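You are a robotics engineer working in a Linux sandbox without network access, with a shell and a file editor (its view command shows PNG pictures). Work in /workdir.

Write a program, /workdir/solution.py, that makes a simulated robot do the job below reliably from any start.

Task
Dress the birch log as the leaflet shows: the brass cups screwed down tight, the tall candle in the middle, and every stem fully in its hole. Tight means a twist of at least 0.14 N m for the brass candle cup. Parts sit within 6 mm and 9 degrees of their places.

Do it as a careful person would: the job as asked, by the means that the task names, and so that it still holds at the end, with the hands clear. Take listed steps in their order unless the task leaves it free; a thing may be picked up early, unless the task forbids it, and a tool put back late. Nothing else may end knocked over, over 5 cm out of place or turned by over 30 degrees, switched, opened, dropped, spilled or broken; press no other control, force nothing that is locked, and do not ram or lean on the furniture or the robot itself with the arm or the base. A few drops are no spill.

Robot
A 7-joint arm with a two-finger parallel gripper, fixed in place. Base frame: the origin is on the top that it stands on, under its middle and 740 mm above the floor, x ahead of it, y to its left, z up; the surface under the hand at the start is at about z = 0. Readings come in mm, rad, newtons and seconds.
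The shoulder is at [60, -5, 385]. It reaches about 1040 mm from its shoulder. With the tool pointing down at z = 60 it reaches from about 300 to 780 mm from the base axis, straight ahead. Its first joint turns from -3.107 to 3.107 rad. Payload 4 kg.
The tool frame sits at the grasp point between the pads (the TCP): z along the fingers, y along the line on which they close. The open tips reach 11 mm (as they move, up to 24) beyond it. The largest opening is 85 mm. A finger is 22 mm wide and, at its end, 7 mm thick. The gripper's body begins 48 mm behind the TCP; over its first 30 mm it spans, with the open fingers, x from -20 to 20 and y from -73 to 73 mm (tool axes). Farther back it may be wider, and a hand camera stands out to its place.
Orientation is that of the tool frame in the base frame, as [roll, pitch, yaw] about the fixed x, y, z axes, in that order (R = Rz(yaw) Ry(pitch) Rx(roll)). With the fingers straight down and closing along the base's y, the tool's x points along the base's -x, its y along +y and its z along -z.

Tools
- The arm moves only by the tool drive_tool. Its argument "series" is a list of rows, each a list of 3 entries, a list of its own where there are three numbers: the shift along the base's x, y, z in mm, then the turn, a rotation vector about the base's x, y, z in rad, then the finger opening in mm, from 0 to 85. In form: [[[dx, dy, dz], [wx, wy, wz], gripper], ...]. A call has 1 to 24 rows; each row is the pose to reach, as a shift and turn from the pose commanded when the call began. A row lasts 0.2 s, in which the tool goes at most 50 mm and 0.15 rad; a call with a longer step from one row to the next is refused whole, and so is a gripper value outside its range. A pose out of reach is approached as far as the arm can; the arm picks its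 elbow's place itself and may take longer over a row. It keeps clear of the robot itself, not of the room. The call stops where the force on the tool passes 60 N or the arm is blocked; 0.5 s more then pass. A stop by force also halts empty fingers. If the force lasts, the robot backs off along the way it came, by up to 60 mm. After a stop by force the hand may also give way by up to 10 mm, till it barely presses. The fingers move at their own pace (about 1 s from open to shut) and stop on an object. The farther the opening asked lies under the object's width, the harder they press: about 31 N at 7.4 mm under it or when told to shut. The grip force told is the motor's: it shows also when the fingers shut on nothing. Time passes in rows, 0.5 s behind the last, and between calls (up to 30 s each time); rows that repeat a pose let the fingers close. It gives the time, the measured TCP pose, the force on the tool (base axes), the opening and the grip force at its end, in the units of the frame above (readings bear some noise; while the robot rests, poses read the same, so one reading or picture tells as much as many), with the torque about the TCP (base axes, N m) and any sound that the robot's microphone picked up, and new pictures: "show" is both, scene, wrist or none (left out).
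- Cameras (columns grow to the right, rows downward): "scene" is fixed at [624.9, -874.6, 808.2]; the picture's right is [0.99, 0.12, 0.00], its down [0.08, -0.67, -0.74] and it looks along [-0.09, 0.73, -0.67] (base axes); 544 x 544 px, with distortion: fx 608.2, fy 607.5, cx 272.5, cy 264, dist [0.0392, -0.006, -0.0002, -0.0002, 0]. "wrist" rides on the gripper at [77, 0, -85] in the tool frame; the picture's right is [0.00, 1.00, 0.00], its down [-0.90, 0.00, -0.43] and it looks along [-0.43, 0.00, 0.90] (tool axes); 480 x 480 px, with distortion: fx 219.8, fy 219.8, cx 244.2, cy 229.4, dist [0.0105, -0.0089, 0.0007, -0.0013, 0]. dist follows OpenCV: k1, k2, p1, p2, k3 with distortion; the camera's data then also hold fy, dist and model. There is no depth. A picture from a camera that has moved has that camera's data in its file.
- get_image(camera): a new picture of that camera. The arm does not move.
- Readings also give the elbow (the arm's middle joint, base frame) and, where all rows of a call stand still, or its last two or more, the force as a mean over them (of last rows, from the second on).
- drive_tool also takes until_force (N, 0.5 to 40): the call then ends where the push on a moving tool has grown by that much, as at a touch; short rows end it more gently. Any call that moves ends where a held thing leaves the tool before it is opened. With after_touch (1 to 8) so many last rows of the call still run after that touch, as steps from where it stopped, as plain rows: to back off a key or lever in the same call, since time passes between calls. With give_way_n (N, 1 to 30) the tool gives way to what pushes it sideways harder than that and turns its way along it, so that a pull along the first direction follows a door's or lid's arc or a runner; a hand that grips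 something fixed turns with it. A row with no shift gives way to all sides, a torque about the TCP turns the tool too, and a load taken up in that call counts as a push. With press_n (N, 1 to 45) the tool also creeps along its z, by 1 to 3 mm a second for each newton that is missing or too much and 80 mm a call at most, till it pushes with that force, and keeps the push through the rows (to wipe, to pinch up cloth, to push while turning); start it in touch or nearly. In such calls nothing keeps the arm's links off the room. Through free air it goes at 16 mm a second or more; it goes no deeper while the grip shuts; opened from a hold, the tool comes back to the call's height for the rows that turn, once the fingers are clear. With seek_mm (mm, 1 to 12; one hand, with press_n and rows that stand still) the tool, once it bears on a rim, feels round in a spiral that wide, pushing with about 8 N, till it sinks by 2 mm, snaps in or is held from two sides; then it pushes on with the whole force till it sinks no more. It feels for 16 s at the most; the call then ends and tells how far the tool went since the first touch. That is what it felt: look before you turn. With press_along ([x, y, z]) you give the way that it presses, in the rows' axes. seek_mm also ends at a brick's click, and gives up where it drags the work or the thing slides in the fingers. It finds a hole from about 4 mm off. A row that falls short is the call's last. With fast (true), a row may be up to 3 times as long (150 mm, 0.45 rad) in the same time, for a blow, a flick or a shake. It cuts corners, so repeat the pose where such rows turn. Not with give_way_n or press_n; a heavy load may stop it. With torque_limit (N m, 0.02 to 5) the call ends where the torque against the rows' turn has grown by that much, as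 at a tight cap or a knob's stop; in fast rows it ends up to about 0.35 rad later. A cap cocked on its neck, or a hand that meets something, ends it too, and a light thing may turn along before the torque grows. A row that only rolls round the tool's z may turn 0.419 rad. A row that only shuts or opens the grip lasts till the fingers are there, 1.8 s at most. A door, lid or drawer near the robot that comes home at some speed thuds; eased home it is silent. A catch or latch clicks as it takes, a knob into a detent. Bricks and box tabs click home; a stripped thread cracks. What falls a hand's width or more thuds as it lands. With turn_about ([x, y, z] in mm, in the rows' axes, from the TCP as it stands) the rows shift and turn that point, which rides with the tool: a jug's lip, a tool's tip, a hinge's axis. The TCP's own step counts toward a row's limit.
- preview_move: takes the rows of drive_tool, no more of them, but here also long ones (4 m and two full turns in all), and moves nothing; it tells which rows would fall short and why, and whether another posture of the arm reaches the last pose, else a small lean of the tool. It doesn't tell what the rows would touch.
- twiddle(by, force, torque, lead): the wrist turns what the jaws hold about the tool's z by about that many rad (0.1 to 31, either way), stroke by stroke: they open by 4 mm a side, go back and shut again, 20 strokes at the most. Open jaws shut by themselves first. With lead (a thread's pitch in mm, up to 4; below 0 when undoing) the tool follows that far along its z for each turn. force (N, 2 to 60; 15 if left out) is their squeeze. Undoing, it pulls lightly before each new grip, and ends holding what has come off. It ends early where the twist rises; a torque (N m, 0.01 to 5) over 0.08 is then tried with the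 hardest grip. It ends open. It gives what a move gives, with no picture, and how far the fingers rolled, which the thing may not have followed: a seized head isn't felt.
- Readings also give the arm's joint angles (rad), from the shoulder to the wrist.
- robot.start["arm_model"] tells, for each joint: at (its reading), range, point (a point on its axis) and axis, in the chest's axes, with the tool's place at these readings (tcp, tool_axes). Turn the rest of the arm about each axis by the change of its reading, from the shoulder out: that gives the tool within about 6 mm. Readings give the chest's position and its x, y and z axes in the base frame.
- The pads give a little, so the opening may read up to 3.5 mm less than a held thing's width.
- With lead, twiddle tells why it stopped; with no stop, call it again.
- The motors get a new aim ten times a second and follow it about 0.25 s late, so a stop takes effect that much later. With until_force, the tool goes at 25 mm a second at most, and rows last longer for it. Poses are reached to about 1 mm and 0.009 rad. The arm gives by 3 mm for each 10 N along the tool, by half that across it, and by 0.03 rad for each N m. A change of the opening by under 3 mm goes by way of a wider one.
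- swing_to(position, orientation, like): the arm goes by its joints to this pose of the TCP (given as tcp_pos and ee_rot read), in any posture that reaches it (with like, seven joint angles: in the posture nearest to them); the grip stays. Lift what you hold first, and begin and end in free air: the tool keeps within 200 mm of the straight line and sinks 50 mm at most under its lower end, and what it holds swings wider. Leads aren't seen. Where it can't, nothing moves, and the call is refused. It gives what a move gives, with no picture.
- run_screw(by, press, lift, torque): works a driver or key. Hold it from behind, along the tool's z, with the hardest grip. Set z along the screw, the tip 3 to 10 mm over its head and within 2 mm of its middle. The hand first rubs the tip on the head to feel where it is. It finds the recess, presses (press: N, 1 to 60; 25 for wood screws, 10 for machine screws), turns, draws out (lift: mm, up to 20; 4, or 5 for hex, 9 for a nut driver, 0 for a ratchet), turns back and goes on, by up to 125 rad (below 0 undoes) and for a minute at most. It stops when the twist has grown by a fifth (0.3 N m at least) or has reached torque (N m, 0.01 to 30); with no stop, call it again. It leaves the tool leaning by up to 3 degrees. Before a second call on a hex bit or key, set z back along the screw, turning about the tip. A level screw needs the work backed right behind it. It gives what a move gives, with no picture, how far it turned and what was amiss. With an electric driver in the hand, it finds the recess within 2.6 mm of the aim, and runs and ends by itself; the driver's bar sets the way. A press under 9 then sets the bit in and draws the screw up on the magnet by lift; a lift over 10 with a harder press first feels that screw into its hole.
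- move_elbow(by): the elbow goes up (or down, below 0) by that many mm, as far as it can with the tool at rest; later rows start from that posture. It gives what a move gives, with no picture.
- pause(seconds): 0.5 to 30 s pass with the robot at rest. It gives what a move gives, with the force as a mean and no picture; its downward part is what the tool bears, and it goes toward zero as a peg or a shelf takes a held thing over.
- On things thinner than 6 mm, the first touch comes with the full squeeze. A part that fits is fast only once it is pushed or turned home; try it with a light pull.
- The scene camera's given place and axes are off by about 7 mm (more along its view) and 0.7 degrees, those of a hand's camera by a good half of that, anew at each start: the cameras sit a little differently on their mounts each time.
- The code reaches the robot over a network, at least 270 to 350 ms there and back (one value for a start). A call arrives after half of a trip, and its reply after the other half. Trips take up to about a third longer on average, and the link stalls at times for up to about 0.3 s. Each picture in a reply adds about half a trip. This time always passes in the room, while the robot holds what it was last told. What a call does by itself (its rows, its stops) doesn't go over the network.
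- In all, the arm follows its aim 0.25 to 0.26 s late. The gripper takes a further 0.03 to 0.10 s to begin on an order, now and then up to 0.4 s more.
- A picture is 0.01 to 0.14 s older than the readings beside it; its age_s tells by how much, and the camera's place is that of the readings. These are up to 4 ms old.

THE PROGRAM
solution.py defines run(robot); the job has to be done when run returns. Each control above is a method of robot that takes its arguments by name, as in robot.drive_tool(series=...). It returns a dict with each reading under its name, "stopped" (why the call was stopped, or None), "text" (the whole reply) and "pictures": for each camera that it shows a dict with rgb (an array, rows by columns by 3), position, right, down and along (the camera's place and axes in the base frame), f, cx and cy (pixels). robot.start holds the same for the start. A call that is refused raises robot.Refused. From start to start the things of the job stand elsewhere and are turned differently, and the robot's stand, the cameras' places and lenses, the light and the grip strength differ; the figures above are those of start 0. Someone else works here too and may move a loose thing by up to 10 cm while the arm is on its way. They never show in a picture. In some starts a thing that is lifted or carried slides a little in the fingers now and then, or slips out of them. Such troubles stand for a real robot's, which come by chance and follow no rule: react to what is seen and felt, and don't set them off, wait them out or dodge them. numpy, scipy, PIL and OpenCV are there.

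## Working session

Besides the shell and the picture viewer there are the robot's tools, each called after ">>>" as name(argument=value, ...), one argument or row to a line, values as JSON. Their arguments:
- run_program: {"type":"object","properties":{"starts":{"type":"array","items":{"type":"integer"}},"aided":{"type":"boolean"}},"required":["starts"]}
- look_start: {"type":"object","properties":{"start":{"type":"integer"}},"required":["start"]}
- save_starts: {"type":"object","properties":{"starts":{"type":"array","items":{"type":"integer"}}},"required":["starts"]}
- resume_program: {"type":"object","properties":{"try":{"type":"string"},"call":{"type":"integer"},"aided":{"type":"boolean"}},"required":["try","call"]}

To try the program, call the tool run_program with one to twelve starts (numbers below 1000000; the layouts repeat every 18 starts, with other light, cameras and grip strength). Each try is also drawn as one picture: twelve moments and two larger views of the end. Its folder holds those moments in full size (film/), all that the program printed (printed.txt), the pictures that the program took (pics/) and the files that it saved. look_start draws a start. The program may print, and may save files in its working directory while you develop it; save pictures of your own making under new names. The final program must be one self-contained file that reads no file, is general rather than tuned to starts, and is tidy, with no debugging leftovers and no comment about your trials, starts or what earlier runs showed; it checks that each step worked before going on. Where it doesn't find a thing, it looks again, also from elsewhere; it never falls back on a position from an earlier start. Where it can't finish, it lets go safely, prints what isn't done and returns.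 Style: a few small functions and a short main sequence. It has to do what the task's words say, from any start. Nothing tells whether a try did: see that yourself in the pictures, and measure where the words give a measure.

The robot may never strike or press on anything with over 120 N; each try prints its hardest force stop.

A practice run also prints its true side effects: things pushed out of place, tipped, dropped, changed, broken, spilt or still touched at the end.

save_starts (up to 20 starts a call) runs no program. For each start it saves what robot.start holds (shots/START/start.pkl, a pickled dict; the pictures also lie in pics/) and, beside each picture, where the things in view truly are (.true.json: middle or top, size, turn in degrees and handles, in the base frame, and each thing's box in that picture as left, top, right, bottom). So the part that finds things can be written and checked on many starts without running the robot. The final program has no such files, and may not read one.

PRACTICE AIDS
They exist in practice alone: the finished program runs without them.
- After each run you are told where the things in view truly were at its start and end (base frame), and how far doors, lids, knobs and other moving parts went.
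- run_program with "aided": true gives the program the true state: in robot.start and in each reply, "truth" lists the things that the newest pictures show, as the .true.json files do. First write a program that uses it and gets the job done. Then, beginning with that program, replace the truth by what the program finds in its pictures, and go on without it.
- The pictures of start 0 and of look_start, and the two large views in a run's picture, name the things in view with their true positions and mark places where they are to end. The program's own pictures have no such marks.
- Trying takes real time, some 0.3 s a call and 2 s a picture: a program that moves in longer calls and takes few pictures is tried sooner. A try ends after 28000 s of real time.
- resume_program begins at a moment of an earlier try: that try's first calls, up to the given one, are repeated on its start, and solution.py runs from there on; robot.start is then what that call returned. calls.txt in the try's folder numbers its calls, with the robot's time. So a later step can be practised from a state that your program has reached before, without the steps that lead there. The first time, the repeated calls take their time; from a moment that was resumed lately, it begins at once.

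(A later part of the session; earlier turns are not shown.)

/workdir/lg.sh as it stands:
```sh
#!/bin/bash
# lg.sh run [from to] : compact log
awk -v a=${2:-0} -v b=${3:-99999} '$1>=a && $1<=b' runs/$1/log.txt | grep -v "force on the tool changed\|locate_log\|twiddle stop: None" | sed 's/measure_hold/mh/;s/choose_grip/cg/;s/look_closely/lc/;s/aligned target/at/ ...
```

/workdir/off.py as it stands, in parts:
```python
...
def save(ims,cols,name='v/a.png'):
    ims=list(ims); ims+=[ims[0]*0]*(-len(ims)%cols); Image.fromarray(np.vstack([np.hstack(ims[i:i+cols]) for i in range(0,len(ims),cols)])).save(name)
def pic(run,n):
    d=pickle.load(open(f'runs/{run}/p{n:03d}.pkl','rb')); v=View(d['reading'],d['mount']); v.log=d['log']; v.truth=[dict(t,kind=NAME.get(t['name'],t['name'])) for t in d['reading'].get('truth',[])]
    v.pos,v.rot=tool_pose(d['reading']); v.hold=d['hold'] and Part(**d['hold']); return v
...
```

```bash
cd /workdir && cat src/p1_vision.py
```

```text
# ---------------------------------------------------------------- pictures

def ramp(x, low, high):
    return np.clip((x - low) / (high - low), 0, 1)


def colour_maps(rgb):
    """How much each pixel looks like each material, from 0 to 1."""
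    rgb = cv2.GaussianBlur(rgb.astype(np.float32), (0, 0), 0.6)
    r, b = (np.log((rgb[..., k] + 6) / (rgb[..., 1] + 6)) for k in (0, 2))
    light = rgb.max(2)
    red = ramp(r, 0.3, 0.62) * ramp(r + b, -0.5, 0.1)
    brass = ramp(-b - r, 0.1, 0.3) * ramp(-b, 0.35, 0.55) * ramp(r, 0.0, 0.1)
    plain = ramp(-r, -0.8, -0.45) * (1 - brass)
    return {'red': red, 'brass': brass,
            'green': ramp(-r - b, 0.18, 0.45) * ramp(-r, -0.04, 0.08) * ramp(-b, 0.0, 0.14),
            'brown': ramp(r - b, -0.1, 0.3) * ramp(r, -0.05, 0.14) * ramp(-light, -185, -135) * plain,
            'wood': ramp(r - b, 0.1, 0.22) * ramp(light, 110, 140) * ramp(r, -0.05, 0) * plain,
            'white': ramp(light, 80, 115) * ramp(r - b, -0.16, -0.04) * ramp(b - r, -0.26, -0.16),
            'table': ramp(b - r, 0.1, 0.2) * ramp(b, 0.02, 0.07) * ramp(light, 35, 50)}


def tool_pose(reading):
    return np.array(reading['tcp_pos']), Rotation.from_euler('xyz', reading['ee_rot']).as_matrix()


class View:
    """A picture from the hand camera. mount is the camera's shift and turn from its given place."""

    def __init__(self, reading, mount):
        self.reading, self.picture = reading, reading['pictures']['wrist']
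        self.maps = colour_maps(self.picture['rgb'])
        position, rot = tool_pose(reading)
        self.given = np.array(self.picture['position']), Rotation.from_matrix(
            [self.picture[k] for k in ('right', 'down', 'along')]).as_matrix()
        self.place, self.axes = self.pose(mount)
        hand = np.zeros(self.picture['rgb'].shape[:2], np.uint8)
        for block in finger_blocks(reading['finger_gap'])[:-2]:
            corners = self.project(position + block @ rot.T, flat=True).clip(-2000, 2000)
            cv2.fillConvexPoly(hand, cv2.convexHull(corners.astype(np.int32)), 1)
        hand[400:] = 1
        margin = 5 if mount.any() else 41
        self.maps['clear'] = 1 - cv2.dilate(hand, np.ones((margin, margin))).astype(np.float32)

    def pose(self, mount):
        place, axes = self.given
        return place + mount[:3] @ axes, Rotation.from_rotvec(-mount[3:]).as_matrix() @ axes

    def project(self, points, mount=None, flat=False):
        """Pixels of base-frame points; those out of sight land outside the picture."""
        place, axes = (self.place, self.axes) if mount is None else self.pose(mount)
        lens, q = self.picture, (points - place) @ axes.T
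        depth = np.maximum(q[..., 2], 1e-3)
        x, y = q[..., 0] / depth, q[..., 1] / depth
        if not flat:
            k1, k2, p1, p2, k3 = lens['dist']
            rr = np.minimum(x * x + y * y, 3)
            radial = 1 + rr * (k1 + rr * (k2 + rr * k3))
            x, y = (x * radial + 2 * p1 * x * y + p2 * (rr + 2 * x * x),
                    y * radial + p1 * (rr + 2 * y * y) + 2 * p2 * x * y)
        pixels = np.stack([lens['f'] * x + lens['cx'], lens['fy'] * y + lens['cy']], -1)
        return pixels if flat else np.where(q[..., 2:] > 30, pixels, -99.0)

    def sample(self, name, pixels):
        grid = np.ascontiguousarray(pixels.clip(-99, 999), np.float32).reshape(len(pixels), -1, 2)
        return cv2.remap(self.maps[name], grid, None, cv2.INTER_LINEAR).reshape(pixels.shape[:-1])

    def contrast(self, colour, points, outward, step, inner=np.inf, play=0):
        """How sharply the colour ends along each outline, and how many of its points are in sight.

        The probes lie step mm apart and at most inner mm inside. The edge may be play steps off.
        """
        pixels = self.project(points)
        offsets = np.maximum(step * np.arange(-3 - play, 4 + play), -inner)[:, None]
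        probes = pixels[:, :, None] + (self.project(points + outward) - pixels)[:, :, None] * offsets
        seen = self.sample('clear', probes[:, :, [0, -1]]).prod(2)
        values = (self.sample(colour, probes) * seen[..., None]).sum(1)
        edges = [values[:, k:k + 7] @ [0.25, 0.35, 0.4, 0, -0.4, -0.35, -0.25] for k in range(2 * play + 1)]
        return np.max(edges, 0), seen.sum(1)


def search(score, spread, rounds=18, count=160):
    """The offset with the highest score, by sampling ever closer round the best ones."""
    mean, cover = np.zeros(len(spread)), np.diag(np.square(spread))
    for _ in range(rounds):
        trials = RANDOM.multivariate_normal(mean, cover, count)
        best = trials[np.argsort(-score(trials))[:count // 8]]
        cover = 0.3 * cover + 0.7 * (best - mean).T @ (best - mean) / len(best)
        mean = best.mean(0)
    return mean


# ---------------------------------------------------------------- fitting parts

def outline_groups(shape, sunk=False):
    """Outline points as groups of (colour, discs, angles): each is the discs' farthest point that way."""
    def shaft(radius, first, last):
        stations = np.repeat(np.linspace(first, last, 7), 2)
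        return np.stack([stations, np.full(14, radius)], -1)[:, None], np.radians([90, -90] * 7)

    def cap(discs, degrees):
        return np.array(discs, float)[None], np.radians(degrees)

    body = shape.profile
    if shape.stem:
        return [(shape.colour, *cap(body, np.linspace(-150, 150, 21))),
                (shape.stem, *shaft(STEM_RADIUS, 7, min(body[0][0] - 8, 40))),
                (shape.stem, *cap([(1.3, 0.8), (5, STEM_RADIUS)], [125, 150, 170, 190, 210, 235]))][:1 if sunk else 3]
    if body[1][0] - body[0][0] > 30:
        return [(shape.colour, *shaft(body[0][1], 25, body[1][0] - 5)),
                (shape.colour, *cap(body[1:], np.linspace(-70, 70, 8))),
                (shape.colour, *cap(body[:1], np.linspace(110, 250, 8)))][:2 if sunk else 3]
    return [(shape.colour, *cap(body, np.arange(0, 360, 12)))]


def outline(discs, angles, tips, axes, eye):
    """Points on the outline of a stack of discs as seen from eye, and the outward direction there."""
    stations, radii = np.broadcast_to(discs, (len(angles), *discs.shape[1:])).transpose(2, 0, 1)
    tips, axes, rows = tips[:, None], axes[:, None], np.arange(len(angles))
    sight = unit(tips + stations.mean(1)[:, None] * axes - eye)
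    across = unit(np.cross(axes, sight))
    outward = np.cos(angles)[:, None] * np.cross(sight, across) + np.sin(angles)[:, None] * across
    for _ in range(2):
        along = dot(outward, axes)
        radial = outward - along * axes
        widest = np.argmax(stations * along + radii * norm(radial)[..., None], -1)
        points = tips + stations[rows, widest, None] * axes + radii[rows, widest, None] * unit(radial)
        sight = unit(points - eye)
        outward = unit(outward - dot(outward, sight) * sight)
    return points, outward


def evidence(kind, tips, axes, view, step, sunk=False):
    """Outline contrast of many poses of a part in one view, and the number of points in sight."""
    return np.sum([view.contrast(colour, *outline(discs, angles, tips, axes, view.place), step,
                                 discs[..., 1].max(), int(discs.shape[1] > 2))
                   for colour, discs, angles in outline_groups(SHAPES[kind], sunk)], 0)


def likeness(part, views):
    """How well the pictures that show it best agree with this pose of a part, from 0 to 1."""
    results = [evidence(part.kind, part.tip[None], part.axis[None], view, 1.6, part.sunk) for view in views]
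    return float(np.mean(sorted(total[0] / max(count[0], 18) for total, count in results)[-2:]))


def fit(part, views, slack, tilt, axes, cost, steps):
    """The pose near that of part which suits the pictures best.

    slack and tilt tell how far off it may be along and about the axes; cost(tips, axes, offsets)
    is the price of unlikely poses.
    """
    spread = np.r_[np.broadcast_to(slack, 3), np.broadcast_to(tilt, 3)] + 1e-6
    weights = [200 / max(norm(part.middle - view.place), 150) for view in views]

    def poses(offsets):
        axis = unit(part.axis + np.cross(offsets[:, 3:] @ axes.T, part.axis))
        return part.middle + offsets[:, :3] @ axes.T - part.shape.middle * axis, axis

    def score(offsets, step):
        tips, axis = poses(offsets)
        return (sum(w * evidence(part.kind, tips, axis, view, step, part.sunk)[0] for w, view in zip(weights, views))
                - cost(tips, axis, offsets / spread))

    best = np.zeros(6)
    for stage, step in enumerate(steps):
        best = best + search(lambda trials: score(best + trials, step), spread / 3 ** stage, 12)
    return Part(part.kind, *(v[0] for v in poses(best[None])), part.sunk)


def unrest(kind, tips, axes, room):
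    """How far lying parts in these poses would float above, or sink into, what they lie on."""
    stations, radii = SHAPES[kind].bulk.T
    points = tips[:, None] + stations[:, None] * axes[:, None]
    rims = points - radii[:, None] * unit(Z - axes[:, 2:] * axes)[:, None]
    gap = np.minimum(room.fixed_distance(rims), room.fixed_distance(points) - 0.5 * radii).min(1)
    propped = 0 if SHAPES[kind].stem else 100 * abs(axes[:, 2] - np.cos(np.radians(SHAPES[kind].rest[0])))
    return np.minimum(abs(gap), 15) + np.maximum(-gap, 0) + np.maximum(-room.fixed_distance(tips), 0) + propped


def fit_resting(part, views, room, slack, steps=(2.0, 0.9)):
    """Fit a loose part: it lies on something, or stands upright on its foot or in its hole."""
    if part.axis[2] < 0.93:
        return fit(part, views, slack, slack / 40, np.eye(3),
                   lambda tips, axes, _: 0.7 * unrest(part.kind, tips, axes, room), steps)
    standing = Part(part.kind, np.r_[part.middle[:2], room.foot_height(part)], Z, True)
    return fit(standing, views, (slack, slack, 0), 0.02 * bool(part.shape.stem), np.eye(3),
               lambda tips, axes, offsets: np.square(offsets[:, 3:]).sum(1), steps)


def recognise(kind, centre, views, room):
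    """The likeness and the best pose of a part of this kind whose body is about at centre."""
    shape, results = SHAPES[kind], []
    station = shape.middle if shape.stem else shape.profile[-1][0] / 2

    def consider(guess, bonus):
        part = fit_resting(guess, views, room, 5, (1.8,))
        odd = unrest(kind, part.tip[None], part.axis[None], room)[0] if guess.axis[2] < 0.93 else 0
        results.append((likeness(part, views) + bonus - 0.015 * odd, part))
        return part.tip + station * part.axis

    if not shape.stem or room.over_holder(centre):
        consider(Part(kind, centre - station * Z, Z), 0.04)
    if kind == 'cup':
        consider(Part(kind, centre * [1, 1, 0] + 34 * Z, -Z), -0.1)
    for jitter in (2, 0.5):
        axes = unit(RANDOM.normal(0, 1, (1500, 3)) * [1, 1, 0.3])
        tips = centre - station * axes + RANDOM.normal(0, jitter, axes.shape) * [1, 1, 3]
        scores = sum(evidence(kind, tips, axes, view, 2.2)[0] for view in views)
        best = np.argmax(scores - 0.5 * unrest(kind, tips, axes, room) - 99 * (axes[:, 2] > 0.9))
        centre = consider(Part(kind, tips[best], axes[best]), 0)
    return max(results, key=lambda result: result[0])


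# ---------------------------------------------------------------- fitting the log

def fit_log_outline(log, views, slack):
    """The log's pose from the edges of its flat top, and how well they show."""
    along, across = np.linspace(-160, 160, 33), np.linspace(-20, 20, 8)
    points = np.array([(x, s * FLAT_HALF, LOG_TOP) for s in (-1, 1) for x in along]
                      + [(s * LOG_HALF, y, LOG_TOP) for s in (-1, 1) for y in across])
    outward = np.array([s * Y for s in (-1, 1) for _ in along] + [s * X for s in (-1, 1) for _ in across])

    def edges(poses, step):
        return np.sum([view.contrast('wood', placed(poses, points), placed(poses * Z, outward), step)
                       for view in views], 0)

    for stage, step in enumerate((3.5, 1.0)):
        log = log + search(lambda trials: edges(log + trials, step)[0] - norm(trials) / 20,
                           np.array([1, 1, 1 / 200]) * slack / 3 ** stage, 10)
    total, count = edges(log[None], 1.6)
    return log, total[0] / max(count[0], 20)


def dark_spots(view):
    """Pixels of the middles of dark ovals on a light ground."""
    grey = view.picture['rgb'].mean(2)
    ground = ndimage.grey_closing(grey, size=(25, 25))
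    dark = (1 - grey / (ground + 1)) * (ground > 80)
    labels, _ = ndimage.label(dark > 0.38)
    spots = [(-999, -999)]
    for number, box in enumerate(ndimage.find_objects(labels), 1):
        rows, columns = np.nonzero(labels[box] == number)
        weights = np.minimum(dark[box][rows, columns], 0.6) - 0.3
        if 3 < len(rows) < 500 and dark[box].max() > 0.5:
            oval = 4 * np.pi * np.sqrt(np.linalg.det(np.cov(columns, rows, bias=True) + np.eye(2) / 12))
            if len(rows) > 0.9 * oval:
                spots.append(np.average([columns + box[1].start, rows + box[0].start], 1, weights))
    return np.array(spots)


def fit_log_holes(log, views, holes, mount, mount_slack=0.0, tolerances=(4, 2)):
    """The log's pose and the camera's mount from the empty holes, and the holes that were seen."""
    mouths, spots = np.array([h.tip for h in holes]).reshape(-1, 3), [dark_spots(view) for view in views]
    start = np.r_[log, mount]
    scale = np.r_[4, 4, 0.01, np.repeat([6, 0.012], 3) * mount_slack + 1e-9]
    offset, matches = np.zeros(9), []

    def misses(offset):
        values = start + offset * scale
        points = placed(values[:3], mouths)
        return np.concatenate([view.project(points[k], values[3:]) - spot for view, k, spot in matches] + [0.3 * offset])

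    for tolerance in tolerances:
        values, matches = start + offset * scale, []
        for view, found in zip(views, spots):
            for k, point in enumerate(placed(values[:3], mouths)):
                gaps = norm(found - view.project(point, values[3:]))
                if gaps.min() * norm(point - view.place) / view.picture['f'] < tolerance:
                    matches.append((view, k, found[gaps.argmin()]))
        offset = least_squares(misses, offset, loss='soft_l1', f_scale=0.4).x
    values = start + offset * scale
    return values[:3], values[3:], [holes[k] for _, k, _ in matches]


# ---------------------------------------------------------------- reading the whole table

CELL = 5
GROUND = np.stack([*np.meshgrid(*[np.arange(-1100, 1100, CELL)] * 2, indexing='ij'), np.zeros((440, 440))], -1)


def overhead(views, height, colours):
    """For each colour, what the views show on a level plane: colours by views by cells."""
    pixels = [view.project(GROUND + height * Z) for view in views]
    seen = np.array([view.sample('clear', p) for view, p in zip(views, pixels)])
    layers = [np.array([view.sample(colour, p) for view, p in zip(views, pixels)]) * seen for colour in colours]
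    return [layer.sum(0) / (seen.sum(0) + 0.3) for layer in layers], [layer.max(0) for layer in layers]


def match(pattern, degrees):
    """Pose of the best match of rectangles (layer, weight, half length, y from, y to) on the ground."""
    window = GROUND[170:271, 170:271]

    def best_at(angle):
        x, y, _ = np.moveaxis(local(Z * angle, window), -1, 0)
        response = sum(cv2.filter2D(layer.astype(np.float32), -1, weight * ramp(half - abs(x), -2.5, 2.5)
                                    * ramp(np.minimum(y - low, high - y), -2.5, 2.5))
                       for layer, weight, half, low, high in pattern)
        cell = np.unravel_index(response.argmax(), response.shape)
        return response[cell], *GROUND[cell][:2], angle

    rough = max(map(best_at, np.radians(degrees)))
    return np.array(max(map(best_at, rough[3] + np.radians(np.arange(-4, 5))))[1:])


def find_log(views):
    (wood, white), _ = overhead(views, LOG_TOP, ('wood', 'white'))
    return match([(wood, 2, LOG_HALF, -FLAT_HALF, FLAT_HALF), (wood, -1, LOG_HALF + 25, -46, 46),
                  (white * (wood < 0.5), 0.3, LOG_HALF, -44, 44)], np.arange(0, 180, 8))


def find_holder(views):
    (wood,), _ = overhead(views, HOLDER_TOP, ('wood',))
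    inner, outer = HOLDER_HALF, HOLDER_HALF + 20
    return match([(wood, 2, inner, -inner, inner), (wood, -1, outer, -outer, outer)], np.arange(0, 90, 8))


def find_table(bare):
    """The table's pose and half sizes, from the cells where it is bare. Its y points at the wall."""
    labels, _ = ndimage.label(ndimage.binary_opening(bare, iterations=2))
    cells, bins = GROUND[labels == np.bincount(labels[labels > 0]).argmax()], np.arange(-1600, 1600, CELL)

    def profile(yaw, axis):
        return ndimage.gaussian_filter1d(1.0 * np.histogram(local(Z * yaw, cells)[:, axis], bins)[0], 2)

    yaw = max(np.radians(np.arange(0, 180, 0.5)), key=lambda yaw: np.square(np.diff(profile(yaw, 1))).sum())
    yaw += np.pi * (local(Z * yaw, cells)[:, 1].mean() < 0)
    ends = np.array([bins[:-1][counts > 0.3 * counts.max()][[0, -1]] for counts in (profile(yaw, 0), profile(yaw, 1))])
    return turn(Z, yaw) @ np.r_[ends.mean(1), yaw], np.diff(ends)[:, 0] / 2


def find_leaflet(views, bare, room):
    """The middle of the leaflet's lower edge. It stands before the wall and faces its own -y."""
    (white,), _ = overhead(views, 0, ('white',))
    back = (room.table_margin(GROUND) > 0) * (local(room.table, GROUND)[..., 1] > 0)
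    return match([(bare, 1, LEAFLET_HALF + 30, -30, 120), (bare, -2, LEAFLET_HALF, 0, 120),
                  (white * back * ~bare, 1.5, LEAFLET_HALF, 0, 120), (~back, -2, LEAFLET_HALF, 0, 120)],
                 np.degrees(room.table[2]) + np.arange(-16, 17, 8))


def colour_peaks(views, room, colour):
    """The places in free space where the views agree on a blob of this colour, the clearest first."""
    heights = np.array([12, 24, 38, 54, 70, 86])
    stack = np.array([overhead(views, height, [colour])[0][0] for height in heights])
    blobs = ndimage.gaussian_filter(stack, (0, 1.5, 1.5)) - 0.8 * ndimage.gaussian_filter(stack, (0, 6, 6))
    level, i, j = np.nonzero((blobs > 0.06) & (room.table_margin(GROUND) > -10))
    centres = (GROUND[i, j] + np.outer(heights[level], Z))[np.argsort(-blobs[level, i, j])]
    centres = centres[(room.fixed_distance(centres) > 9) & (room.dressing_distance(centres) > 10)]
    peaks = []
    while len(centres) and len(peaks) < 12:
        peaks.append(centres[0])
        centres = centres[norm((centres - centres[0]) * [1, 1, 0.4]) > 30]
    return peaks


def find_parts(views, room, colour, wanted):
    """The loose parts of one colour, as far as they show. wanted has a kind for each of them."""
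    guesses, parts, wanted = [], [], list(wanted)
    for centre in colour_peaks(views, room, colour)[:len(wanted) + 4]:
        near = [view for view in views if view.sample('clear', view.project(centre[None, None]))[0, 0] > 0.5]
        near = sorted(near, key=lambda view: norm(view.place - centre))[:4]
        guesses += [(*recognise(kind, centre, near, room), near) for kind in sorted(set(wanted)) if near]
    for score, part, near in sorted(guesses, key=lambda guess: -guess[0]):
        alone = min(nearest(parts, part.middle[None]), room.dressing_distance(part.middle[None])) > 6
        if score > 0.25 and part.kind in wanted and alone:
            wanted.remove(part.kind)
            parts.append(fit_resting(part, near, room, 2, (1.2,)))
            parts[-1].score = score
    return parts


def read_table(views, room, wanted):
    """Enter the big things and the loose parts into room."""
    if room.leaflet is None:
        bare = overhead(views, 0, ('table',))[1][0] > 0.6
        room.table, room.table_half = find_table(bare)
        room.leaflet = find_leaflet(views, bare, room)
    room.holder, room.loose = find_holder(views), []
    for colour in ('red', 'brass', 'green', 'brown', 'white'):
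        kinds = [kind for kind in wanted if SHAPES[kind].colour == colour]
        room.loose += find_parts(views, room, colour, kinds) if kinds else []
        row = np.array([part.tip[:2] for part in room.loose if 'candle' in part.kind and part.axis[2] > 0.9])
        if len(row) == 3:
            along = np.linalg.svd(row - row.mean(0))[2][0]
            room.rack = np.r_[row.mean(0), np.arctan2(along[1], along[0])]
```

```bash
cd /workdir && ./lg.sh 018_start7 0 99999 | grep -n "FAILED\|HEARD\|seated\|rose\|berry\|candle" | cut -c1-150 | head -70; ls runs/018_start7 | grep -v "^p[0-9]"
```

```text
13: 213 p24     twiddle stop: the twist at the wrist rose to the torque asked for F [-0.4, -0.3, 0.1] z 115.9 gap 44.3 [('fingers rol
14: 249 p27 seated cup seat0 fit out -0.9 like 0.91 TRUE up/side/out [-0.2,0.3,0.0] tilt 0 ======
25: 399 p34     twiddle stop: the twist at the wrist rose to the torque asked for F [-0.2, 0.3, 0.2] z 116.0 gap 44.0 [('fingers roll
26: 435 p37 seated cup seat1 fit out -0.3 like 0.97 TRUE up/side/out [-0.3,0.6,0.0] tilt 0 ======
37: 565 p45     twiddle stop: the twist at the wrist rose to the torque asked for F [0.2, 0.4, 0.3] z 115.8 gap 43.4 [('fingers rolle
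38: 601 p48 seated cup seat2 fit out -1.8 like 0.92 TRUE up/side/out [-0.2,0.7,0.0] tilt 0 ======
50: 683 p59 seated pine seat3 fit out 0.7 like 0.86 TRUE up/side/out [-0.7,0.4,0.8] tilt 41 ======
62: 763 p70 seated pine seat4 fit out -0.6 like 0.78 TRUE up/side/out [-0.5,-0.2,0.6] tilt 41 ======
74: 834 p80 seated pine seat5 fit out 0.8 like 0.82 TRUE up/side/out [-2.0,0.0,0.9] tilt 43 ======
86: 907 p91 seated pine seat6 fit out -0.2 like 0.80 TRUE up/side/out [-2.2,-0.3,1.1] tilt 43 ======
87: 907 p91 cg rose [756.5,-53.7,21.5] 4.5 [0.0,0.0,10.3] ang70 sk-0 gap73.0 lean9 
89: 928 p94 cg rose [756.2,-54.8,21.6] 4.6 [0.0,0.0,10.3] ang70 sk-0 gap73.0 lean9 
90: 934 p94     HEARD thud, thud, thud, thud
91: 939 p97 !!! FAILED the rose is not where it was
93: 985 p110 cg rose [972.0,-92.6,27.8] 3.2 [0.0,0.0,10.3] ang70 sk-0 gap73.0 lean65 
94:1028 p113 !!! FAILED the rose is not where it was
96:1072 p126 cg rose [981.0,-78.4,23.5] -2.0 [0.0,0.0,10.3] ang30 sk-25 gap73.0 lean57 MOVE
97:1117 p129 !!! FAILED the rose is not where it was
112:1246 p141 seated cone seat8 fit out -0.1 like 0.79 TRUE up/side/out [-0.6,-0.4,0.5] tilt 48 ======
139:1636 p164 seated cone seat9 fit out 0.9 like 0.76 TRUE up/side/out [-0.5,-0.0,0.3] tilt 48 ======
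140:1636 p164 cg berry [814.2,91.2,19.3] 4.7 [0.0,0.0,16.0] ang40 sk-0 gap61.0 lean33 
142:1652 p167 cg berry [815.7,91.0,19.4] 4.8 [0.0,0.0,16.0] ang40 sk-0 gap61.0 lean32 
163:1739 p179 !!! FAILED the berry does not go into its hole
167:1805 p192 cg berry [499.3,-16.4,19.3] 4.2 [0.0,0.0,16.0] ang40 sk-0 gap61.0 lean34 
170:1852 p195 cg berry [499.3,-16.9,19.2] 4.1 [0.0,0.0,16.0] ang40 sk-0 gap61.0 lean35 
192:1931 p207 !!! FAILED the berry does not go into its hole
196:2006 p220 cg berry [-62.3,441.9,19.2] 4.2 [0.0,0.0,16.0] ang40 sk-0 gap61.0 lean35 
198:2053 p223 cg berry [-62.0,442.0,19.3] 4.2 [0.0,0.0,16.0] ang40 sk-0 gap61.0 lean35 
209:2119 p231 seated berry seat10 fit out 3.6 like 0.81 TRUE up/side/out [-4.7,-0.9,5.1] tilt 48 ======
213:2139 p234 seated berry seat10 fit out 0.1 like 0.78 TRUE up/side/out [-1.1,-4.2,1.5] tilt 48 ======
214:2139 p234 cg berry [700.4,429.5,19.3] 0.6 [0.0,0.0,16.0] ang70 sk-0 gap61.0 lean19 
216:2155 p237 cg berry [701.0,430.0,19.3] 0.4 [0.0,0.0,16.0] ang70 sk-0 gap61.0 lean19 
225:2213 p245 seated berry seat11 fit out 0.6 like 0.94 TRUE up/side/out [-0.5,0.8,1.0] tilt 48 ======
226:2213 p245 cg tall candle [-54.4,271.3,108.0] 4.8 [0.0,0.0,13.3] ang20 sk-0 gap45.0 lean19 
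228:2231 p248 cg tall candle [-53.6,271.9,108.0] 4.8 [0.0,0.0,13.3] ang20 sk-0 gap45.0 lean20 
237:2290 p256 seated tall candle seat12 fit out -1.6 like 0.97 TRUE up/side/out [0.8,-0.5,0.0] tilt 0 ======
238:2290 p256 cg short candle [43.1,322.4,71.0] 5.1 [0.0,0.0,13.3] ang20 sk-0 gap45.0 lean19 
240:2308 p259 cg short candle [43.5,323.2,71.0] 5.1 [0.0,0.0,13.3] ang20 sk-0 gap45.0 lean19 
261:2386 p271 !!! FAILED the short candle does not go into its hole
264:2447 p284 cg short candle [500.1,-0.7,63.0] 6.5 [0.0,0.0,13.3] ang0 sk-0 gap45.0 lean0 
267:2482 p287 cg short candle [500.7,-0.9,63.0] 6.5 [0.0,0.0,13.3] ang0 sk-0 gap45.0 lean0 
288:2575 p299 !!! FAILED the short candle does not go into its hole
291:2640 p312 cg short candle [503.5,-1.5,63.0] 6.5 [0.0,0.0,13.3] ang0 sk-0 gap45.0 lean0 
293:2670 p315 cg short candle [504.2,-2.0,63.0] 6.5 [0.0,0.0,13.3] ang0 sk-0 gap45.0 lean0 
314:2753 p327 !!! FAILED the short candle does not go into its hole
316:2776 p327 cg short candle [500.9,1.2,62.8] 6.5 [0.0,0.0,13.3] ang0 sk-0 gap45.0 lean0 
318:2790 p330 cg short candle [504.0,0.4,63.0] 6.5 [0.0,0.0,13.3] ang0 sk-0 gap45.0 lean0 
335:2873 p342 seated short candle seat14 fit out -2.9 like 0.96 TRUE up/side/out [8.9,-0.9,0.0] tilt 0 ======
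calls.txt
film
film.png
log.txt
pics
printed.txt
room1.pkl
room2.pkl
room3.pkl
room4.pkl
room5.pkl
room6.pkl
room7.pkl
solution.py
```

View /workdir/start0/pics/000_scene.png

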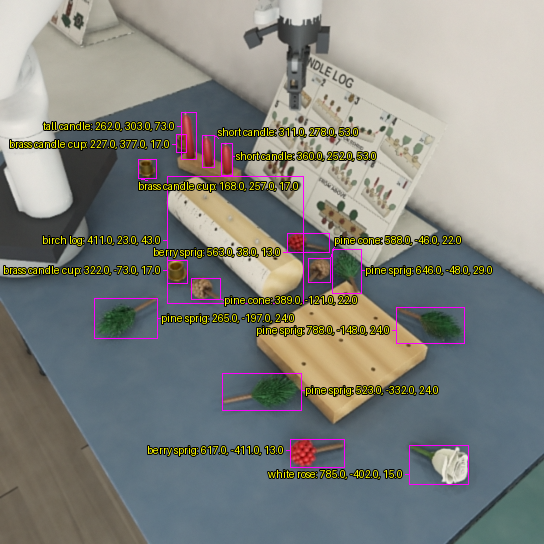

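```bash
cd /workdir && sed -n '/cg\|choose_grip rose/,$p' runs/018_start7/log.txt | head -0; awk '$1>=905 && $1<=990' runs/018_start7/log.txt | cut -c1-170; echo; awk '$1>=2230 && $1<=2390' runs/018_start7/log.txt | cut -c1-150
```

```text
 907 c332 p91 locate_log [-0.5,-0.7] -0.4
 907 c332 p91 seated pine seat6 fit out -0.2 like 0.80 TRUE up/side/out [-2.2,-0.3,1.1] tilt 43 ======
 907 c332 p91 choose_grip rose [756.5,-53.7,21.5] 4.5 mid[0.0,0.0,10.3] ang70 skew-0 gap73.0 lean9 
 928 c342 p94 look_closely 0.84 e[-1.8,-0.1,-0.2] tilt72-2 yaw+56
 928 c342 p94 choose_grip rose [756.2,-54.8,21.6] 4.6 mid[0.0,0.0,10.3] ang70 skew-0 gap73.0 lean9 
 934 c346 p94     HEARD thud, thud, thud, thud
 939 c351 p97 !!! FAILED the rose is not where it was
 985 c380 p110 locate_log [-0.7,-0.6] -0.4
 985 c380 p110 survey sh0.96 sh0.95 ta0.94 be0.88 be0.66 co0.85 co0.79 ro0.43 n=8
 985 c380 p110 choose_grip rose [972.0,-92.6,27.8] 3.2 mid[0.0,0.0,10.3] ang70 skew-0 gap73.0 lean65 

2231 c1037 p248 look_closely 0.95 e[0.4,-0.1,0.0] tilt0+0 yaw+0
2231 c1037 p248 choose_grip tall candle [-53.6,271.9,108.0] 4.8 mid[0.0,0.0,13.3] ang20 skew-0 gap45.0 lean20 
2242 c1046 p251 aligned target e[0.6,0.2,-0.0] tilt0+0 yaw+0
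2250 c1049 p251 clasp True asked 15.5 gap 20.7 F 16.0
2254 c1051 p251 take mid[0.8,0.0,13.0] ang20 skew-0
2259 c1053 p252 locate_log [-0.5,-0.5] -0.2
2259 c1053 p252 measure_hold 0.95 mid[1.0,-0.8,13.5] ang19 skew-1 e[-0.1,-0.3,0.8] tilt0+1 yaw+0
2269 c1056 p253 locate_log [-0.3,-0.3] -0.2
2269 c1056 p253 measure_hold 1.00 mid[0.8,0.2,13.3] ang19 skew-0 e[1.4,0.2,0.7] tilt1-1 yaw+0
2269 c1056 p253 bring_to score 7.4 gap 33 lean 19 yz -0.01
2275 c1058 p253 advance depth 8.5
2275 c1059 p253     drive_tool stop: stopped in row 16: the force on the tool changed by as much as was ask F [0.3, 0.8, 0.3] z 202.3 gap 20.7 []
2279 c1060 p253     drive_tool stop: stopped in row 4: the force on the tool changed by as much as was aske F [-0.4, -0.2, 0.1] z 202.3 gap 20.7 []
2281 c1060 p253 press_home 12.0 of 16.5
2290 c1069 p256 locate_log [-0.8,-0.5] -0.1
2290 c1069 p256 seated tall candle seat12 fit out -1.6 like 0.97 TRUE up/side/out [0.8,-0.5,0.0] tilt 0 ======
2290 c1069 p256 choose_grip short candle [43.1,322.4,71.0] 5.1 mid[0.0,0.0,13.3] ang20 skew-0 gap45.0 lean19 
2308 c1077 p259 look_closely 0.95 e[0.5,0.2,-0.0] tilt0+0 yaw+0
2308 c1077 p259 choose_grip short candle [43.5,323.2,71.0] 5.1 mid[0.0,0.0,13.3] ang20 skew-0 gap45.0 lean19 
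2320 c1086 p262 aligned target e[0.3,0.3,0.0] tilt0+0 yaw+0
2330 c1089 p262 clasp True asked 15.5 gap 20.5 F 18.3
2334 c1091 p262 take mid[-0.0,-0.0,13.2] ang20 skew-0
2337 c1093 p263 locate_log [-0.4,-0.9] -0.3
2337 c1093 p263 measure_hold 0.95 mid[-0.3,-0.7,13.4] ang19 skew0 e[-0.1,-0.5,0.9] tilt0+1 yaw+0
2340 c1095 p264 locate_log [11.1,-1.6] -0.2
2340 c1095 p264 measure_hold 0.96 mid[-0.2,-0.2,13.6] ang19 skew-0 e[-0.4,-0.3,0.7] tilt1-1 yaw+0
2340 c1095 p264 bring_to score 7.2 gap 33 lean 19 yz 0.00
2344 c1098 p264     drive_tool stop: stopped in row 8: the force on the tool changed by as much as was aske F [0.3, -0.6, 0.8] z 185.4 gap 20.5 []
2346 c1098 p264 advance depth 0.4
2348 c1100 p265 locate_log [7.6,-1.1] -0.3
2348 c1100 p265 measure_hold 0.97 mid[0.1,0.0,13.7] ang19 skew0 e[0.5,0.1,0.4] tilt1-1 yaw+0
2351 c1103 p265     drive_tool stop: stopped in row 8: the force on the tool changed by as much as was aske F [-0.2, 0.1, 0.8] z 185.8 gap 20.5 []
2353 c1103 p265 advance depth 0.2
2355 c1105 p266 locate_log [7.3,-1.4] -0.4
2355 c1105 p266 measure_hold 0.97 mid[-0.2,-0.5,13.6] ang19 skew-0 e[0.1,-0.1,0.5] tilt1-1 yaw+0
2357 c1107 p266     drive_tool stop: stopped in row 9: the force on the tool changed by as much as was aske F [0.2, -0.2, 0.2] z 185.8 gap 20.5 []
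2360 c1107 p266 advance depth 0.0
2361 c1109 p267 locate_log [7.2,-1.2] -0.4
2361 c1109 p267 measure_hold 0.97 mid[-0.1,-0.6,13.7] ang19 skew0 e[0.5,-0.7,0.3] tilt1-1 yaw+0
2363 c1111 p267     drive_tool stop: stopped in row 8: the force on the tool changed by as much as was aske F [0.1, 0.0, 0.2] z 185.6 gap 20.5 []
2366 c1111 p267 advance depth 0.3
2367 c1113 p268 locate_log [6.7,-1.4] -0.4
2367 c1113 p268 measure_hold 0.97 mid[-0.1,-0.3,13.7] ang19 skew-0 e[0.0,-0.6,-0.1] tilt1-1 yaw+0
2369 c1115 p268     drive_tool stop: stopped in row 8: the force on the tool changed by as much as was aske F [-0.4, -0.3, 1.0] z 185.8 gap 20.5 []
2372 c1115 p268 advance depth 0.1
2374 c1117 p269 locate_log [7.6,-1.1] -0.3
2374 c1117 p269 measure_hold 0.96 mid[-0.0,-0.6,13.6] ang19 skew-0 e[-0.0,0.2,0.8] tilt1-1 yaw+0
2376 c1119 p269     drive_tool stop: stopped in row 9: the force on the tool changed by as much as was aske F [-0.4, 1.2, 0.5] z 185.8 gap 20.5 []
2378 c1119 p269 advance depth 0.1
2380 c1121 p270 locate_log [7.9,-1.5] -0.3
2380 c1121 p270 measure_hold 0.97 mid[-0.2,-0.2,13.7] ang19 skew-0 e[0.1,-0.5,0.2] tilt0+0 yaw+0
2382 c1123 p270     drive_tool stop: stopped in row 10: the force on the tool changed by as much as was ask F [0.2, -0.4, 0.3] z 185.8 gap 20.5 []
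2385 c1123 p270 advance depth 0.0
2386 c1125 p271 locate_log [6.4,-1.2] -0.4
2386 c1125 p271 measure_hold 0.95 mid[0.0,-0.4,13.7] ang19 skew0 e[0.4,0.2,0.1] tilt1-1 yaw+0
2386 c1125 p271 !!! FAILED the short candle does not go into its hole
```

```bash
cd /workdir && cat > t19.py <<'E'
import sys
from off import *
run=sys.argv[1]; ims=[]
for n in map(int,sys.argv[2:]):
    v=pic(run,n); im=v.picture['rgb'].copy(); cv2.putText(im,str(n),(5,20),0,0.7,(255,255,0),2); ims.append(im)
    print(n,v.pos.round(0),[(t['kind'][:5],t['centre']) for t in v.truth if t['kind'] in('rose',)])
save(ims,3)
E
python3 t19.py 018_start7 92 93 94 95 96 97; grep -n "" runs/018_start7/calls.txt | awk -F: '$1>=1' | grep " 9[23][0-9]\.\| 9[23][0-9] " | cut -c1-200 | head -20
```

```text
92 [794.   2. 230.] [('rose', [744.0, -43.0, 15.0])]
93 [ 703. -128.  230.] [('rose', [744.0, -43.0, 15.0])]
94 [749. -64. 230.] [('rose', [744.0, -43.0, 15.0])]
95 [781. -21.  95.] [('rose', [648.0, -297.0, -725.0])]
96 [ 716. -108.   96.] [('rose', [648.0, -297.0, -725.0])]
97 [749. -65.  94.] [('rose', [648.0, -297.0, -725.0])]
335:335 921.1 s drive_tool
336:336 922.1 s drive_tool
337:337 923.6 s drive_tool
338:338 923.9 s get_image
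339:339 926.1 s drive_tool
340:340 926.4 s get_image
341:341 928.1 s drive_tool
342:342 928.4 s get_image
343:343 931.4 s drive_tool
344:344 932.6 s drive_tool
345:345 934.2 s drive_tool
346:346 935.4 s drive_tool
347:347 935.7 s get_image
348:348 937.6 s drive_tool
349:349 937.9 s get_image
350:350 939.3 s drive_tool
351:351 939.6 s get_image
```

View /workdir/v/a.png

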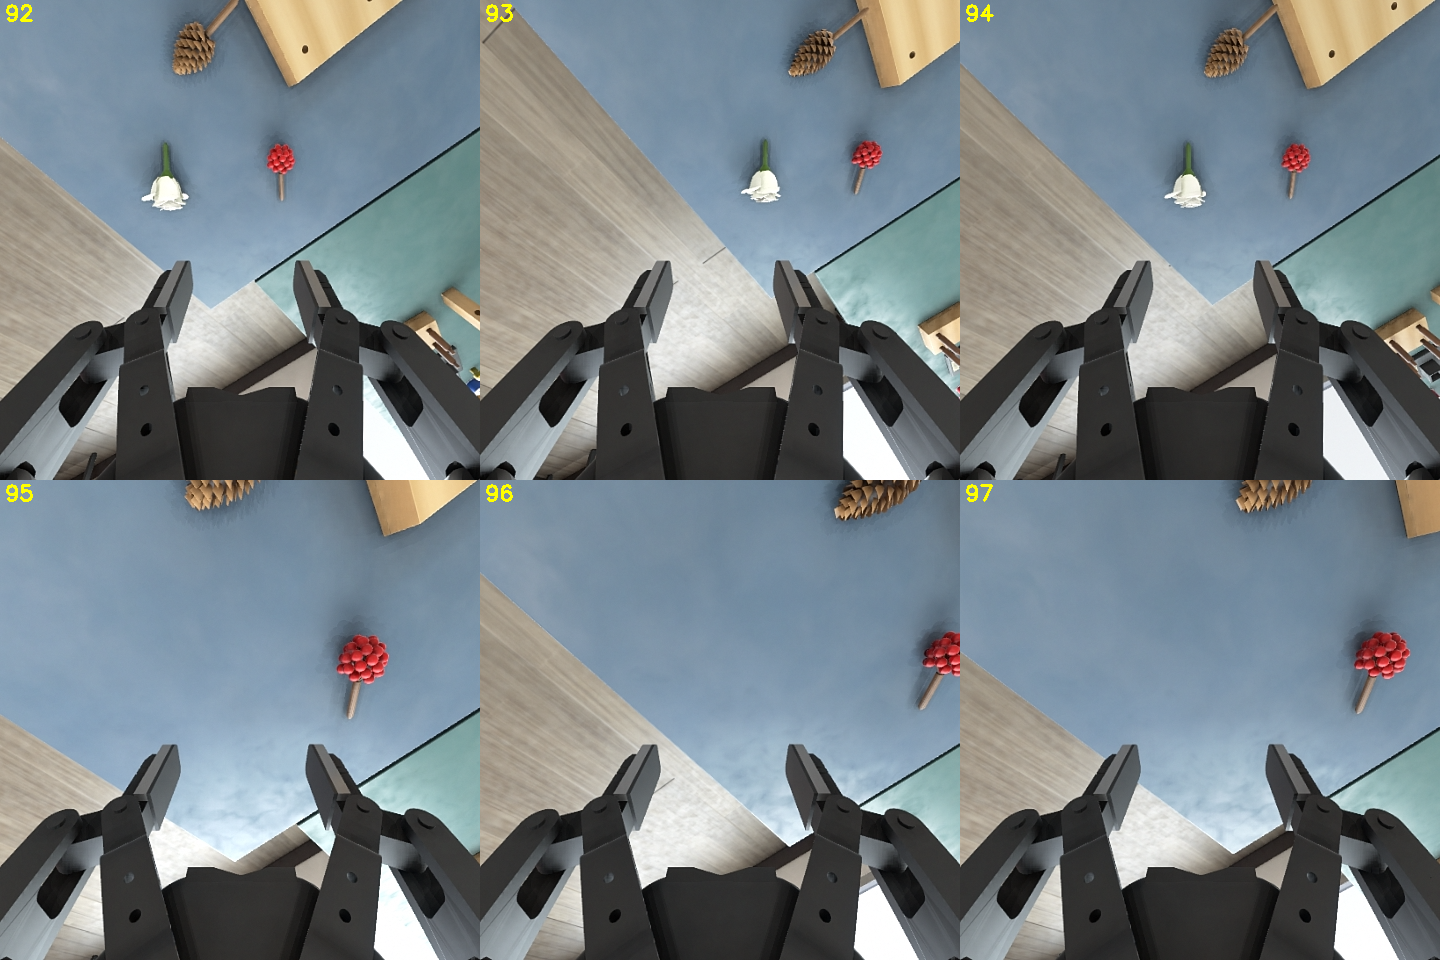

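```bash
cd /workdir && cat runs/018_start7/printed.txt | head -30; ls runs/018_start7/film; awk '$1>=0' runs/018_start10/log.txt | grep -v "locate_log\|twiddle stop: None" | cut -c1-150 | head -90
```

```text
939 the rose is not where it was
1028 the rose is not where it was
1117 the rose is not where it was
1739 the berry does not go into its hole
1931 the berry does not go into its hole
2386 the short candle does not go into its ho
2575 the short candle does not go into its ho
2753 the short candle does not go into its ho
00_0s.png
01_37s.png
02_116s.png
03_240s.png
04_450s.png
05_666s.png
06_1022s.png
07_1435s.png
08_1766s.png
09_2062s.png
10_2540s.png
11_2874s.png
  39 c28 p13 survey ta0.92 sh0.92 sh0.90 be0.79 be0.79 cu0.99 cu0.98 cu0.87 pi0.72 pi0.64 pi0.63 pi0.51 co0.73 co0.60 ro0.69 n=15
  83 c36 p16 calibrate [4.3,2.0,-2.7,-0.4,-0.1,-0.4] log [0.4,0.3] -0.3
  83 c36 p16 choose_grip cup [197.2,350.4,25.0] 5.7 mid[0.0,0.0,14.8] ang0 skew-0 gap53.0 lean0 
  97 c45 p19 look_closely 0.96 e[0.5,0.9,0.0] tilt0+0 yaw+0
  97 c45 p19 choose_grip cup [197.5,349.9,25.0] 5.7 mid[0.0,0.0,14.8] ang0 skew-0 gap53.0 lean0 
 109 c54 p22 aligned target e[0.5,0.9,-0.0] tilt0+0 yaw+0
 119 c58 p22 clasp True asked 23.5 gap 28.7 F 25.8
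 124 c60 p22 take mid[0.5,0.0,15.0] ang-0 skew0
 128 c62 p23 measure_hold 0.93 mid[0.0,0.3,15.0] ang-0 skew0 e[0.2,-0.0,0.4] tilt0+0 yaw+0
 132 c64 p24 measure_hold 0.89 mid[-0.2,-0.0,15.0] ang-0 skew0 e[0.6,0.0,0.2] tilt0+0 yaw+0
 132 c64 p24 bring_to score 7.0 gap 41 lean 0 yz 0.00
 136 c67 p24     drive_tool stop: stopped in row 19: the force on the tool changed by as much as was ask F [0.5, 0.9, 0.7] z 115.9 gap 28.7 []
 140 c67 p24 advance depth 9.1
 386 c80 p24 !!! FAILED the cup does not get tight
 426 c108 p37 survey sh0.90 sh0.89 ta0.84 be0.78 be0.71 cu0.99 cu0.93 cu0.86 pi0.77 pi0.70 pi0.61 pi0.44 co0.70 co0.65 ro0.71 n=15
 426 c108 p37 choose_grip cup [317.3,270.3,25.0] 5.7 mid[0.0,0.0,14.8] ang0 skew-0 gap53.0 lean0 
 461 c110 p37     elbow 106 99.0
 471 c117 p40 look_closely 0.97 e[0.2,0.3,-0.0] tilt0+0 yaw+0
 471 c117 p40 choose_grip cup [317.2,270.3,25.0] 5.7 mid[0.0,0.0,14.8] ang0 skew-0 gap53.0 lean0 
 483 c126 p43 aligned target e[0.2,0.3,0.0] tilt0+0 yaw+0
 494 c130 p43 clasp True asked 23.5 gap 28.5 F 22.3
 498 c132 p43 take mid[0.2,-0.0,14.8] ang-0 skew0
 504 c134 p44 measure_hold 0.98 mid[-0.0,-1.8,14.9] ang-0 skew0 e[1.0,-1.4,-1.4] tilt0+0 yaw+0
 510 c137 p45 measure_hold 0.99 mid[0.4,-1.8,15.2] ang-0 skew-0 e[1.5,-1.6,-1.3] tilt0+0 yaw+0
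 510 c137 p45 bring_to score 6.5 gap 41 lean 0 yz 0.00
 514 c140 p45     drive_tool stop: stopped in row 9: the force on the tool changed by as much as was aske F [-0.3, 0.8, 0.1] z 126.7 gap 28.5 []
 516 c140 p45 advance depth -1.5
 516 c141 p45     HEARD thud, thud
 516 c141 p45     twiddle stop: the grip shut on nothing F [0.2, 0.4, 0.3] z 123.0 gap 0.0 [('fingers rolled', 3.665)]
 544 c143 p45 !!! FAILED the cup does not get tight
 585 c171 p58 survey sh0.96 sh0.91 ta0.86 be0.78 be0.69 cu0.89 cu0.80 cu0.46 pi0.73 pi0.66 pi0.66 pi0.56 co0.67 co0.63 ro0.70 n=15
 585 c171 p58 choose_grip cup [317.4,-164.1,25.0] -2.0 mid[0.0,0.0,18.8] ang15 skew-0 gap53.0 lean15 MOVE
 629 c179 p61 look_closely 0.89 e[0.5,0.7,0.0] tilt0+0 yaw+0
 629 c179 p61 choose_grip cup [317.5,-164.3,25.0] -2.0 mid[0.0,0.0,18.8] ang15 skew-0 gap53.0 lean15 MOVE
 642 c188 p64 aligned target e[0.9,0.5,-0.0] tilt0+0 yaw+0
 653 c192 p64 clasp True asked 23.5 gap 29.2 F 25.2
 658 c194 p64 take mid[-0.5,0.0,18.1] ang15 skew0
 669 c198 p64     drive_tool stop: stopped in row 8: the force on the tool changed by as much as was aske F [-0.8, 0.9, -0.5] z 42.3 gap 29.2 []
 675 c200 p64 set_down [140.6,479.8,25.0]
 675 c200 p64 choose_grip cup [140.6,479.8,25.0] 6.5 mid[0.0,0.0,14.8] ang0 skew-0 gap53.0 lean0 
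 687 c209 p67 look_closely 0.99 e[1.2,0.2,-0.0] tilt0+0 yaw+0
 687 c209 p67 choose_grip cup [140.2,480.2,25.0] 6.5 mid[0.0,0.0,14.8] ang0 skew-0 gap53.0 lean0 
 698 c218 p70 aligned target e[0.9,0.3,0.0] tilt0+0 yaw+0
 709 c222 p70 clasp True asked 23.5 gap 28.7 F 19.6
 713 c224 p70 take mid[0.3,0.0,14.9] ang0 skew-0
 718 c226 p71 measure_hold 0.88 mid[-0.3,-0.2,14.9] ang0 skew-0 e[-0.5,-0.3,0.0] tilt1-1 yaw+0
 721 c228 p72 measure_hold 0.86 mid[-0.7,-0.2,14.7] ang0 skew-0 e[0.1,-0.2,-0.2] tilt0+0 yaw+0
 721 c228 p72 bring_to score -11.7 gap 41 lean 0 yz -0.00
 721 c229 p72     drive_tool stop: stopped in row 2: the force on the tool changed by as much as was aske F [-0.3, -0.2, -0.2] z 149.7 gap 28.7 []
 724 c229 p72 !!! FAILED something is in the way
 739 c235 p72     drive_tool stop: stopped in row 5: the force on the tool changed by as much as was aske F [-0.1, 0.4, -0.2] z 45.5 gap 28.5 []
 744 c237 p72 set_down [200.1,519.0,30.8]
 746 c238 p72 choose_grip cup [200.1,519.0,30.8] 6.8 mid[0.0,0.0,14.8] ang0 skew-0 gap53.0 lean0 
 756 c246 p75 look_closely 0.99 e[1.1,1.0,0.0] tilt0+0 yaw+0
 756 c246 p75 choose_grip cup [201.1,520.0,25.0] 6.8 mid[0.0,0.0,14.8] ang0 skew-0 gap53.0 lean0 
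 766 c255 p78 aligned target e[1.0,1.0,-0.0] tilt0+0 yaw+0
 777 c259 p78 clasp True asked 23.5 gap 28.3 F 23.0
 781 c261 p78 take mid[-1.3,-0.0,15.0] ang-0 skew-0
 786 c263 p79 measure_hold 0.86 mid[-1.6,-0.1,15.2] ang-0 skew0 e[0.5,0.2,-0.4] tilt0+0 yaw+0
 789 c265 p80 measure_hold 0.88 mid[-2.0,-0.2,15.0] ang-0 skew-0 e[0.1,-0.2,0.1] tilt0+0 yaw+0
 789 c265 p80 bring_to score 5.8 gap 41 lean 0 yz 0.00
 794 c269 p80     drive_tool stop: stopped in row 13: the force on the tool changed by as much as was ask F [-0.8, 0.6, -1.1] z 119.0 gap 28.3 []
 798 c269 p80 advance depth 6.0
 870 c274 p80     twiddle stop: the twist at the wrist rose to the torque asked for F [-0.6, -0.2, -0.3] z 115.4 gap 44.0 [('fingers rolled', 2.705)]
 905 c283 p83 seated cup seat1 fit out -0.7 like 0.98 TRUE up/side/out [-0.9,-0.8,0.0] tilt 0 ======
 905 c283 p83 choose_grip cup [451.7,-27.0,91.1] -99.0 mid[0.0,0.0,14.8] ang0 skew-0 gap0 leanFalse 
 905 c283 p83 !!! FAILED there is no good way to grip the cup
 950 c311 p96 survey sh0.95 sh0.92 ta0.86 be0.77 be0.71 cu0.88 cu0.44 pi0.80 pi0.71 pi0.63 pi0.47 co0.67 co0.58 ro0.71 n=14
 950 c311 p96 choose_grip cup [460.9,-20.0,91.1] -99.0 mid[0.0,0.0,14.8] ang0 skew-0 gap0 leanFalse 
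 950 c311 p96 !!! FAILED there is no good way to grip the cup
1016 c338 p109 survey sh0.94 sh0.92 ta0.85 be0.80 be0.70 cu0.87 cu0.46 pi0.70 pi0.67 pi0.60 pi0.59 co0.68 co0.67 ro0.68 n=14
1016 c338 p109 choose_grip cup [464.2,-25.3,91.0] -28.5 mid[0.0,0.0,21.8] ang60 skew-0 gap53.0 lean42 MOVE
1016 c338 p109 !!! FAILED there is no good way to grip the cup
1016 c338 p109 choose_grip pine [545.8,-447.2,23.6] 4.8 mid[0.0,0.0,10.4] ang50 skew-0 gap72.0 lean36 
1058 c346 p112 look_closely 0.68 e[1.0,0.5,-1.4] tilt89-2 yaw-0
1058 c346 p112 choose_grip pine [547.2,-447.3,23.6] 4.9 mid[0.0,0.0,10.4] ang50 skew-0 gap72.0 lean36 
1072 c355 p115 aligned target e[0.6,0.8,-1.2] tilt89-2 yaw-0
1082 c359 p115 clasp True asked 42.5 gap 46.7 F 16.9
1086 c361 p115 take mid[-0.3,0.0,10.8] ang50 skew0
1092 c363 p116 measure_hold 0.74 mid[1.1,0.9,11.2] ang50 skew2 e[-0.9,-0.2,0.7] tilt42-2 yaw-13
1096 c365 p117 measure_hold 0.58 mid[0.3,0.6,14.7] ang55 skew1 e[-0.8,0.7,2.8] tilt42+3 yaw-11
1096 c365 p117 bring_to score 6.5 gap 60 lean 18 yz 0.23
1103 c368 p117 advance depth 9.0
1106 c370 p117     drive_tool stop: stopped in row 10: the force on the tool changed by as much as was ask F [-0.2, 1.3, 0.2] z 128.4 gap 46.7 []
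1109 c371 p117     drive_tool stop: stopped in row 4: the force on the tool changed by as much as was aske F [-0.6, 1.4, 0.2] z 128.4 gap 46.7 []
1111 c371 p117 press_home 19.5 of 24.0
1120 c380 p120 seated pine seat3 fit out 0.7 like 0.88 TRUE up/side/out [-0.7,-1.3,0.7] tilt 41 ======
1120 c380 p120 choose_grip pine [696.4,-56.4,23.6] 4.4 mid[0.0,0.0,10.4] ang70 skew-0 gap72.0 lean18 
1128 c383 p120     elbow 60 55.69999999999993
1138 c390 p123 look_closely 0.88 e[-0.7,-0.7,-0.9] tilt89-1 yaw-1
```

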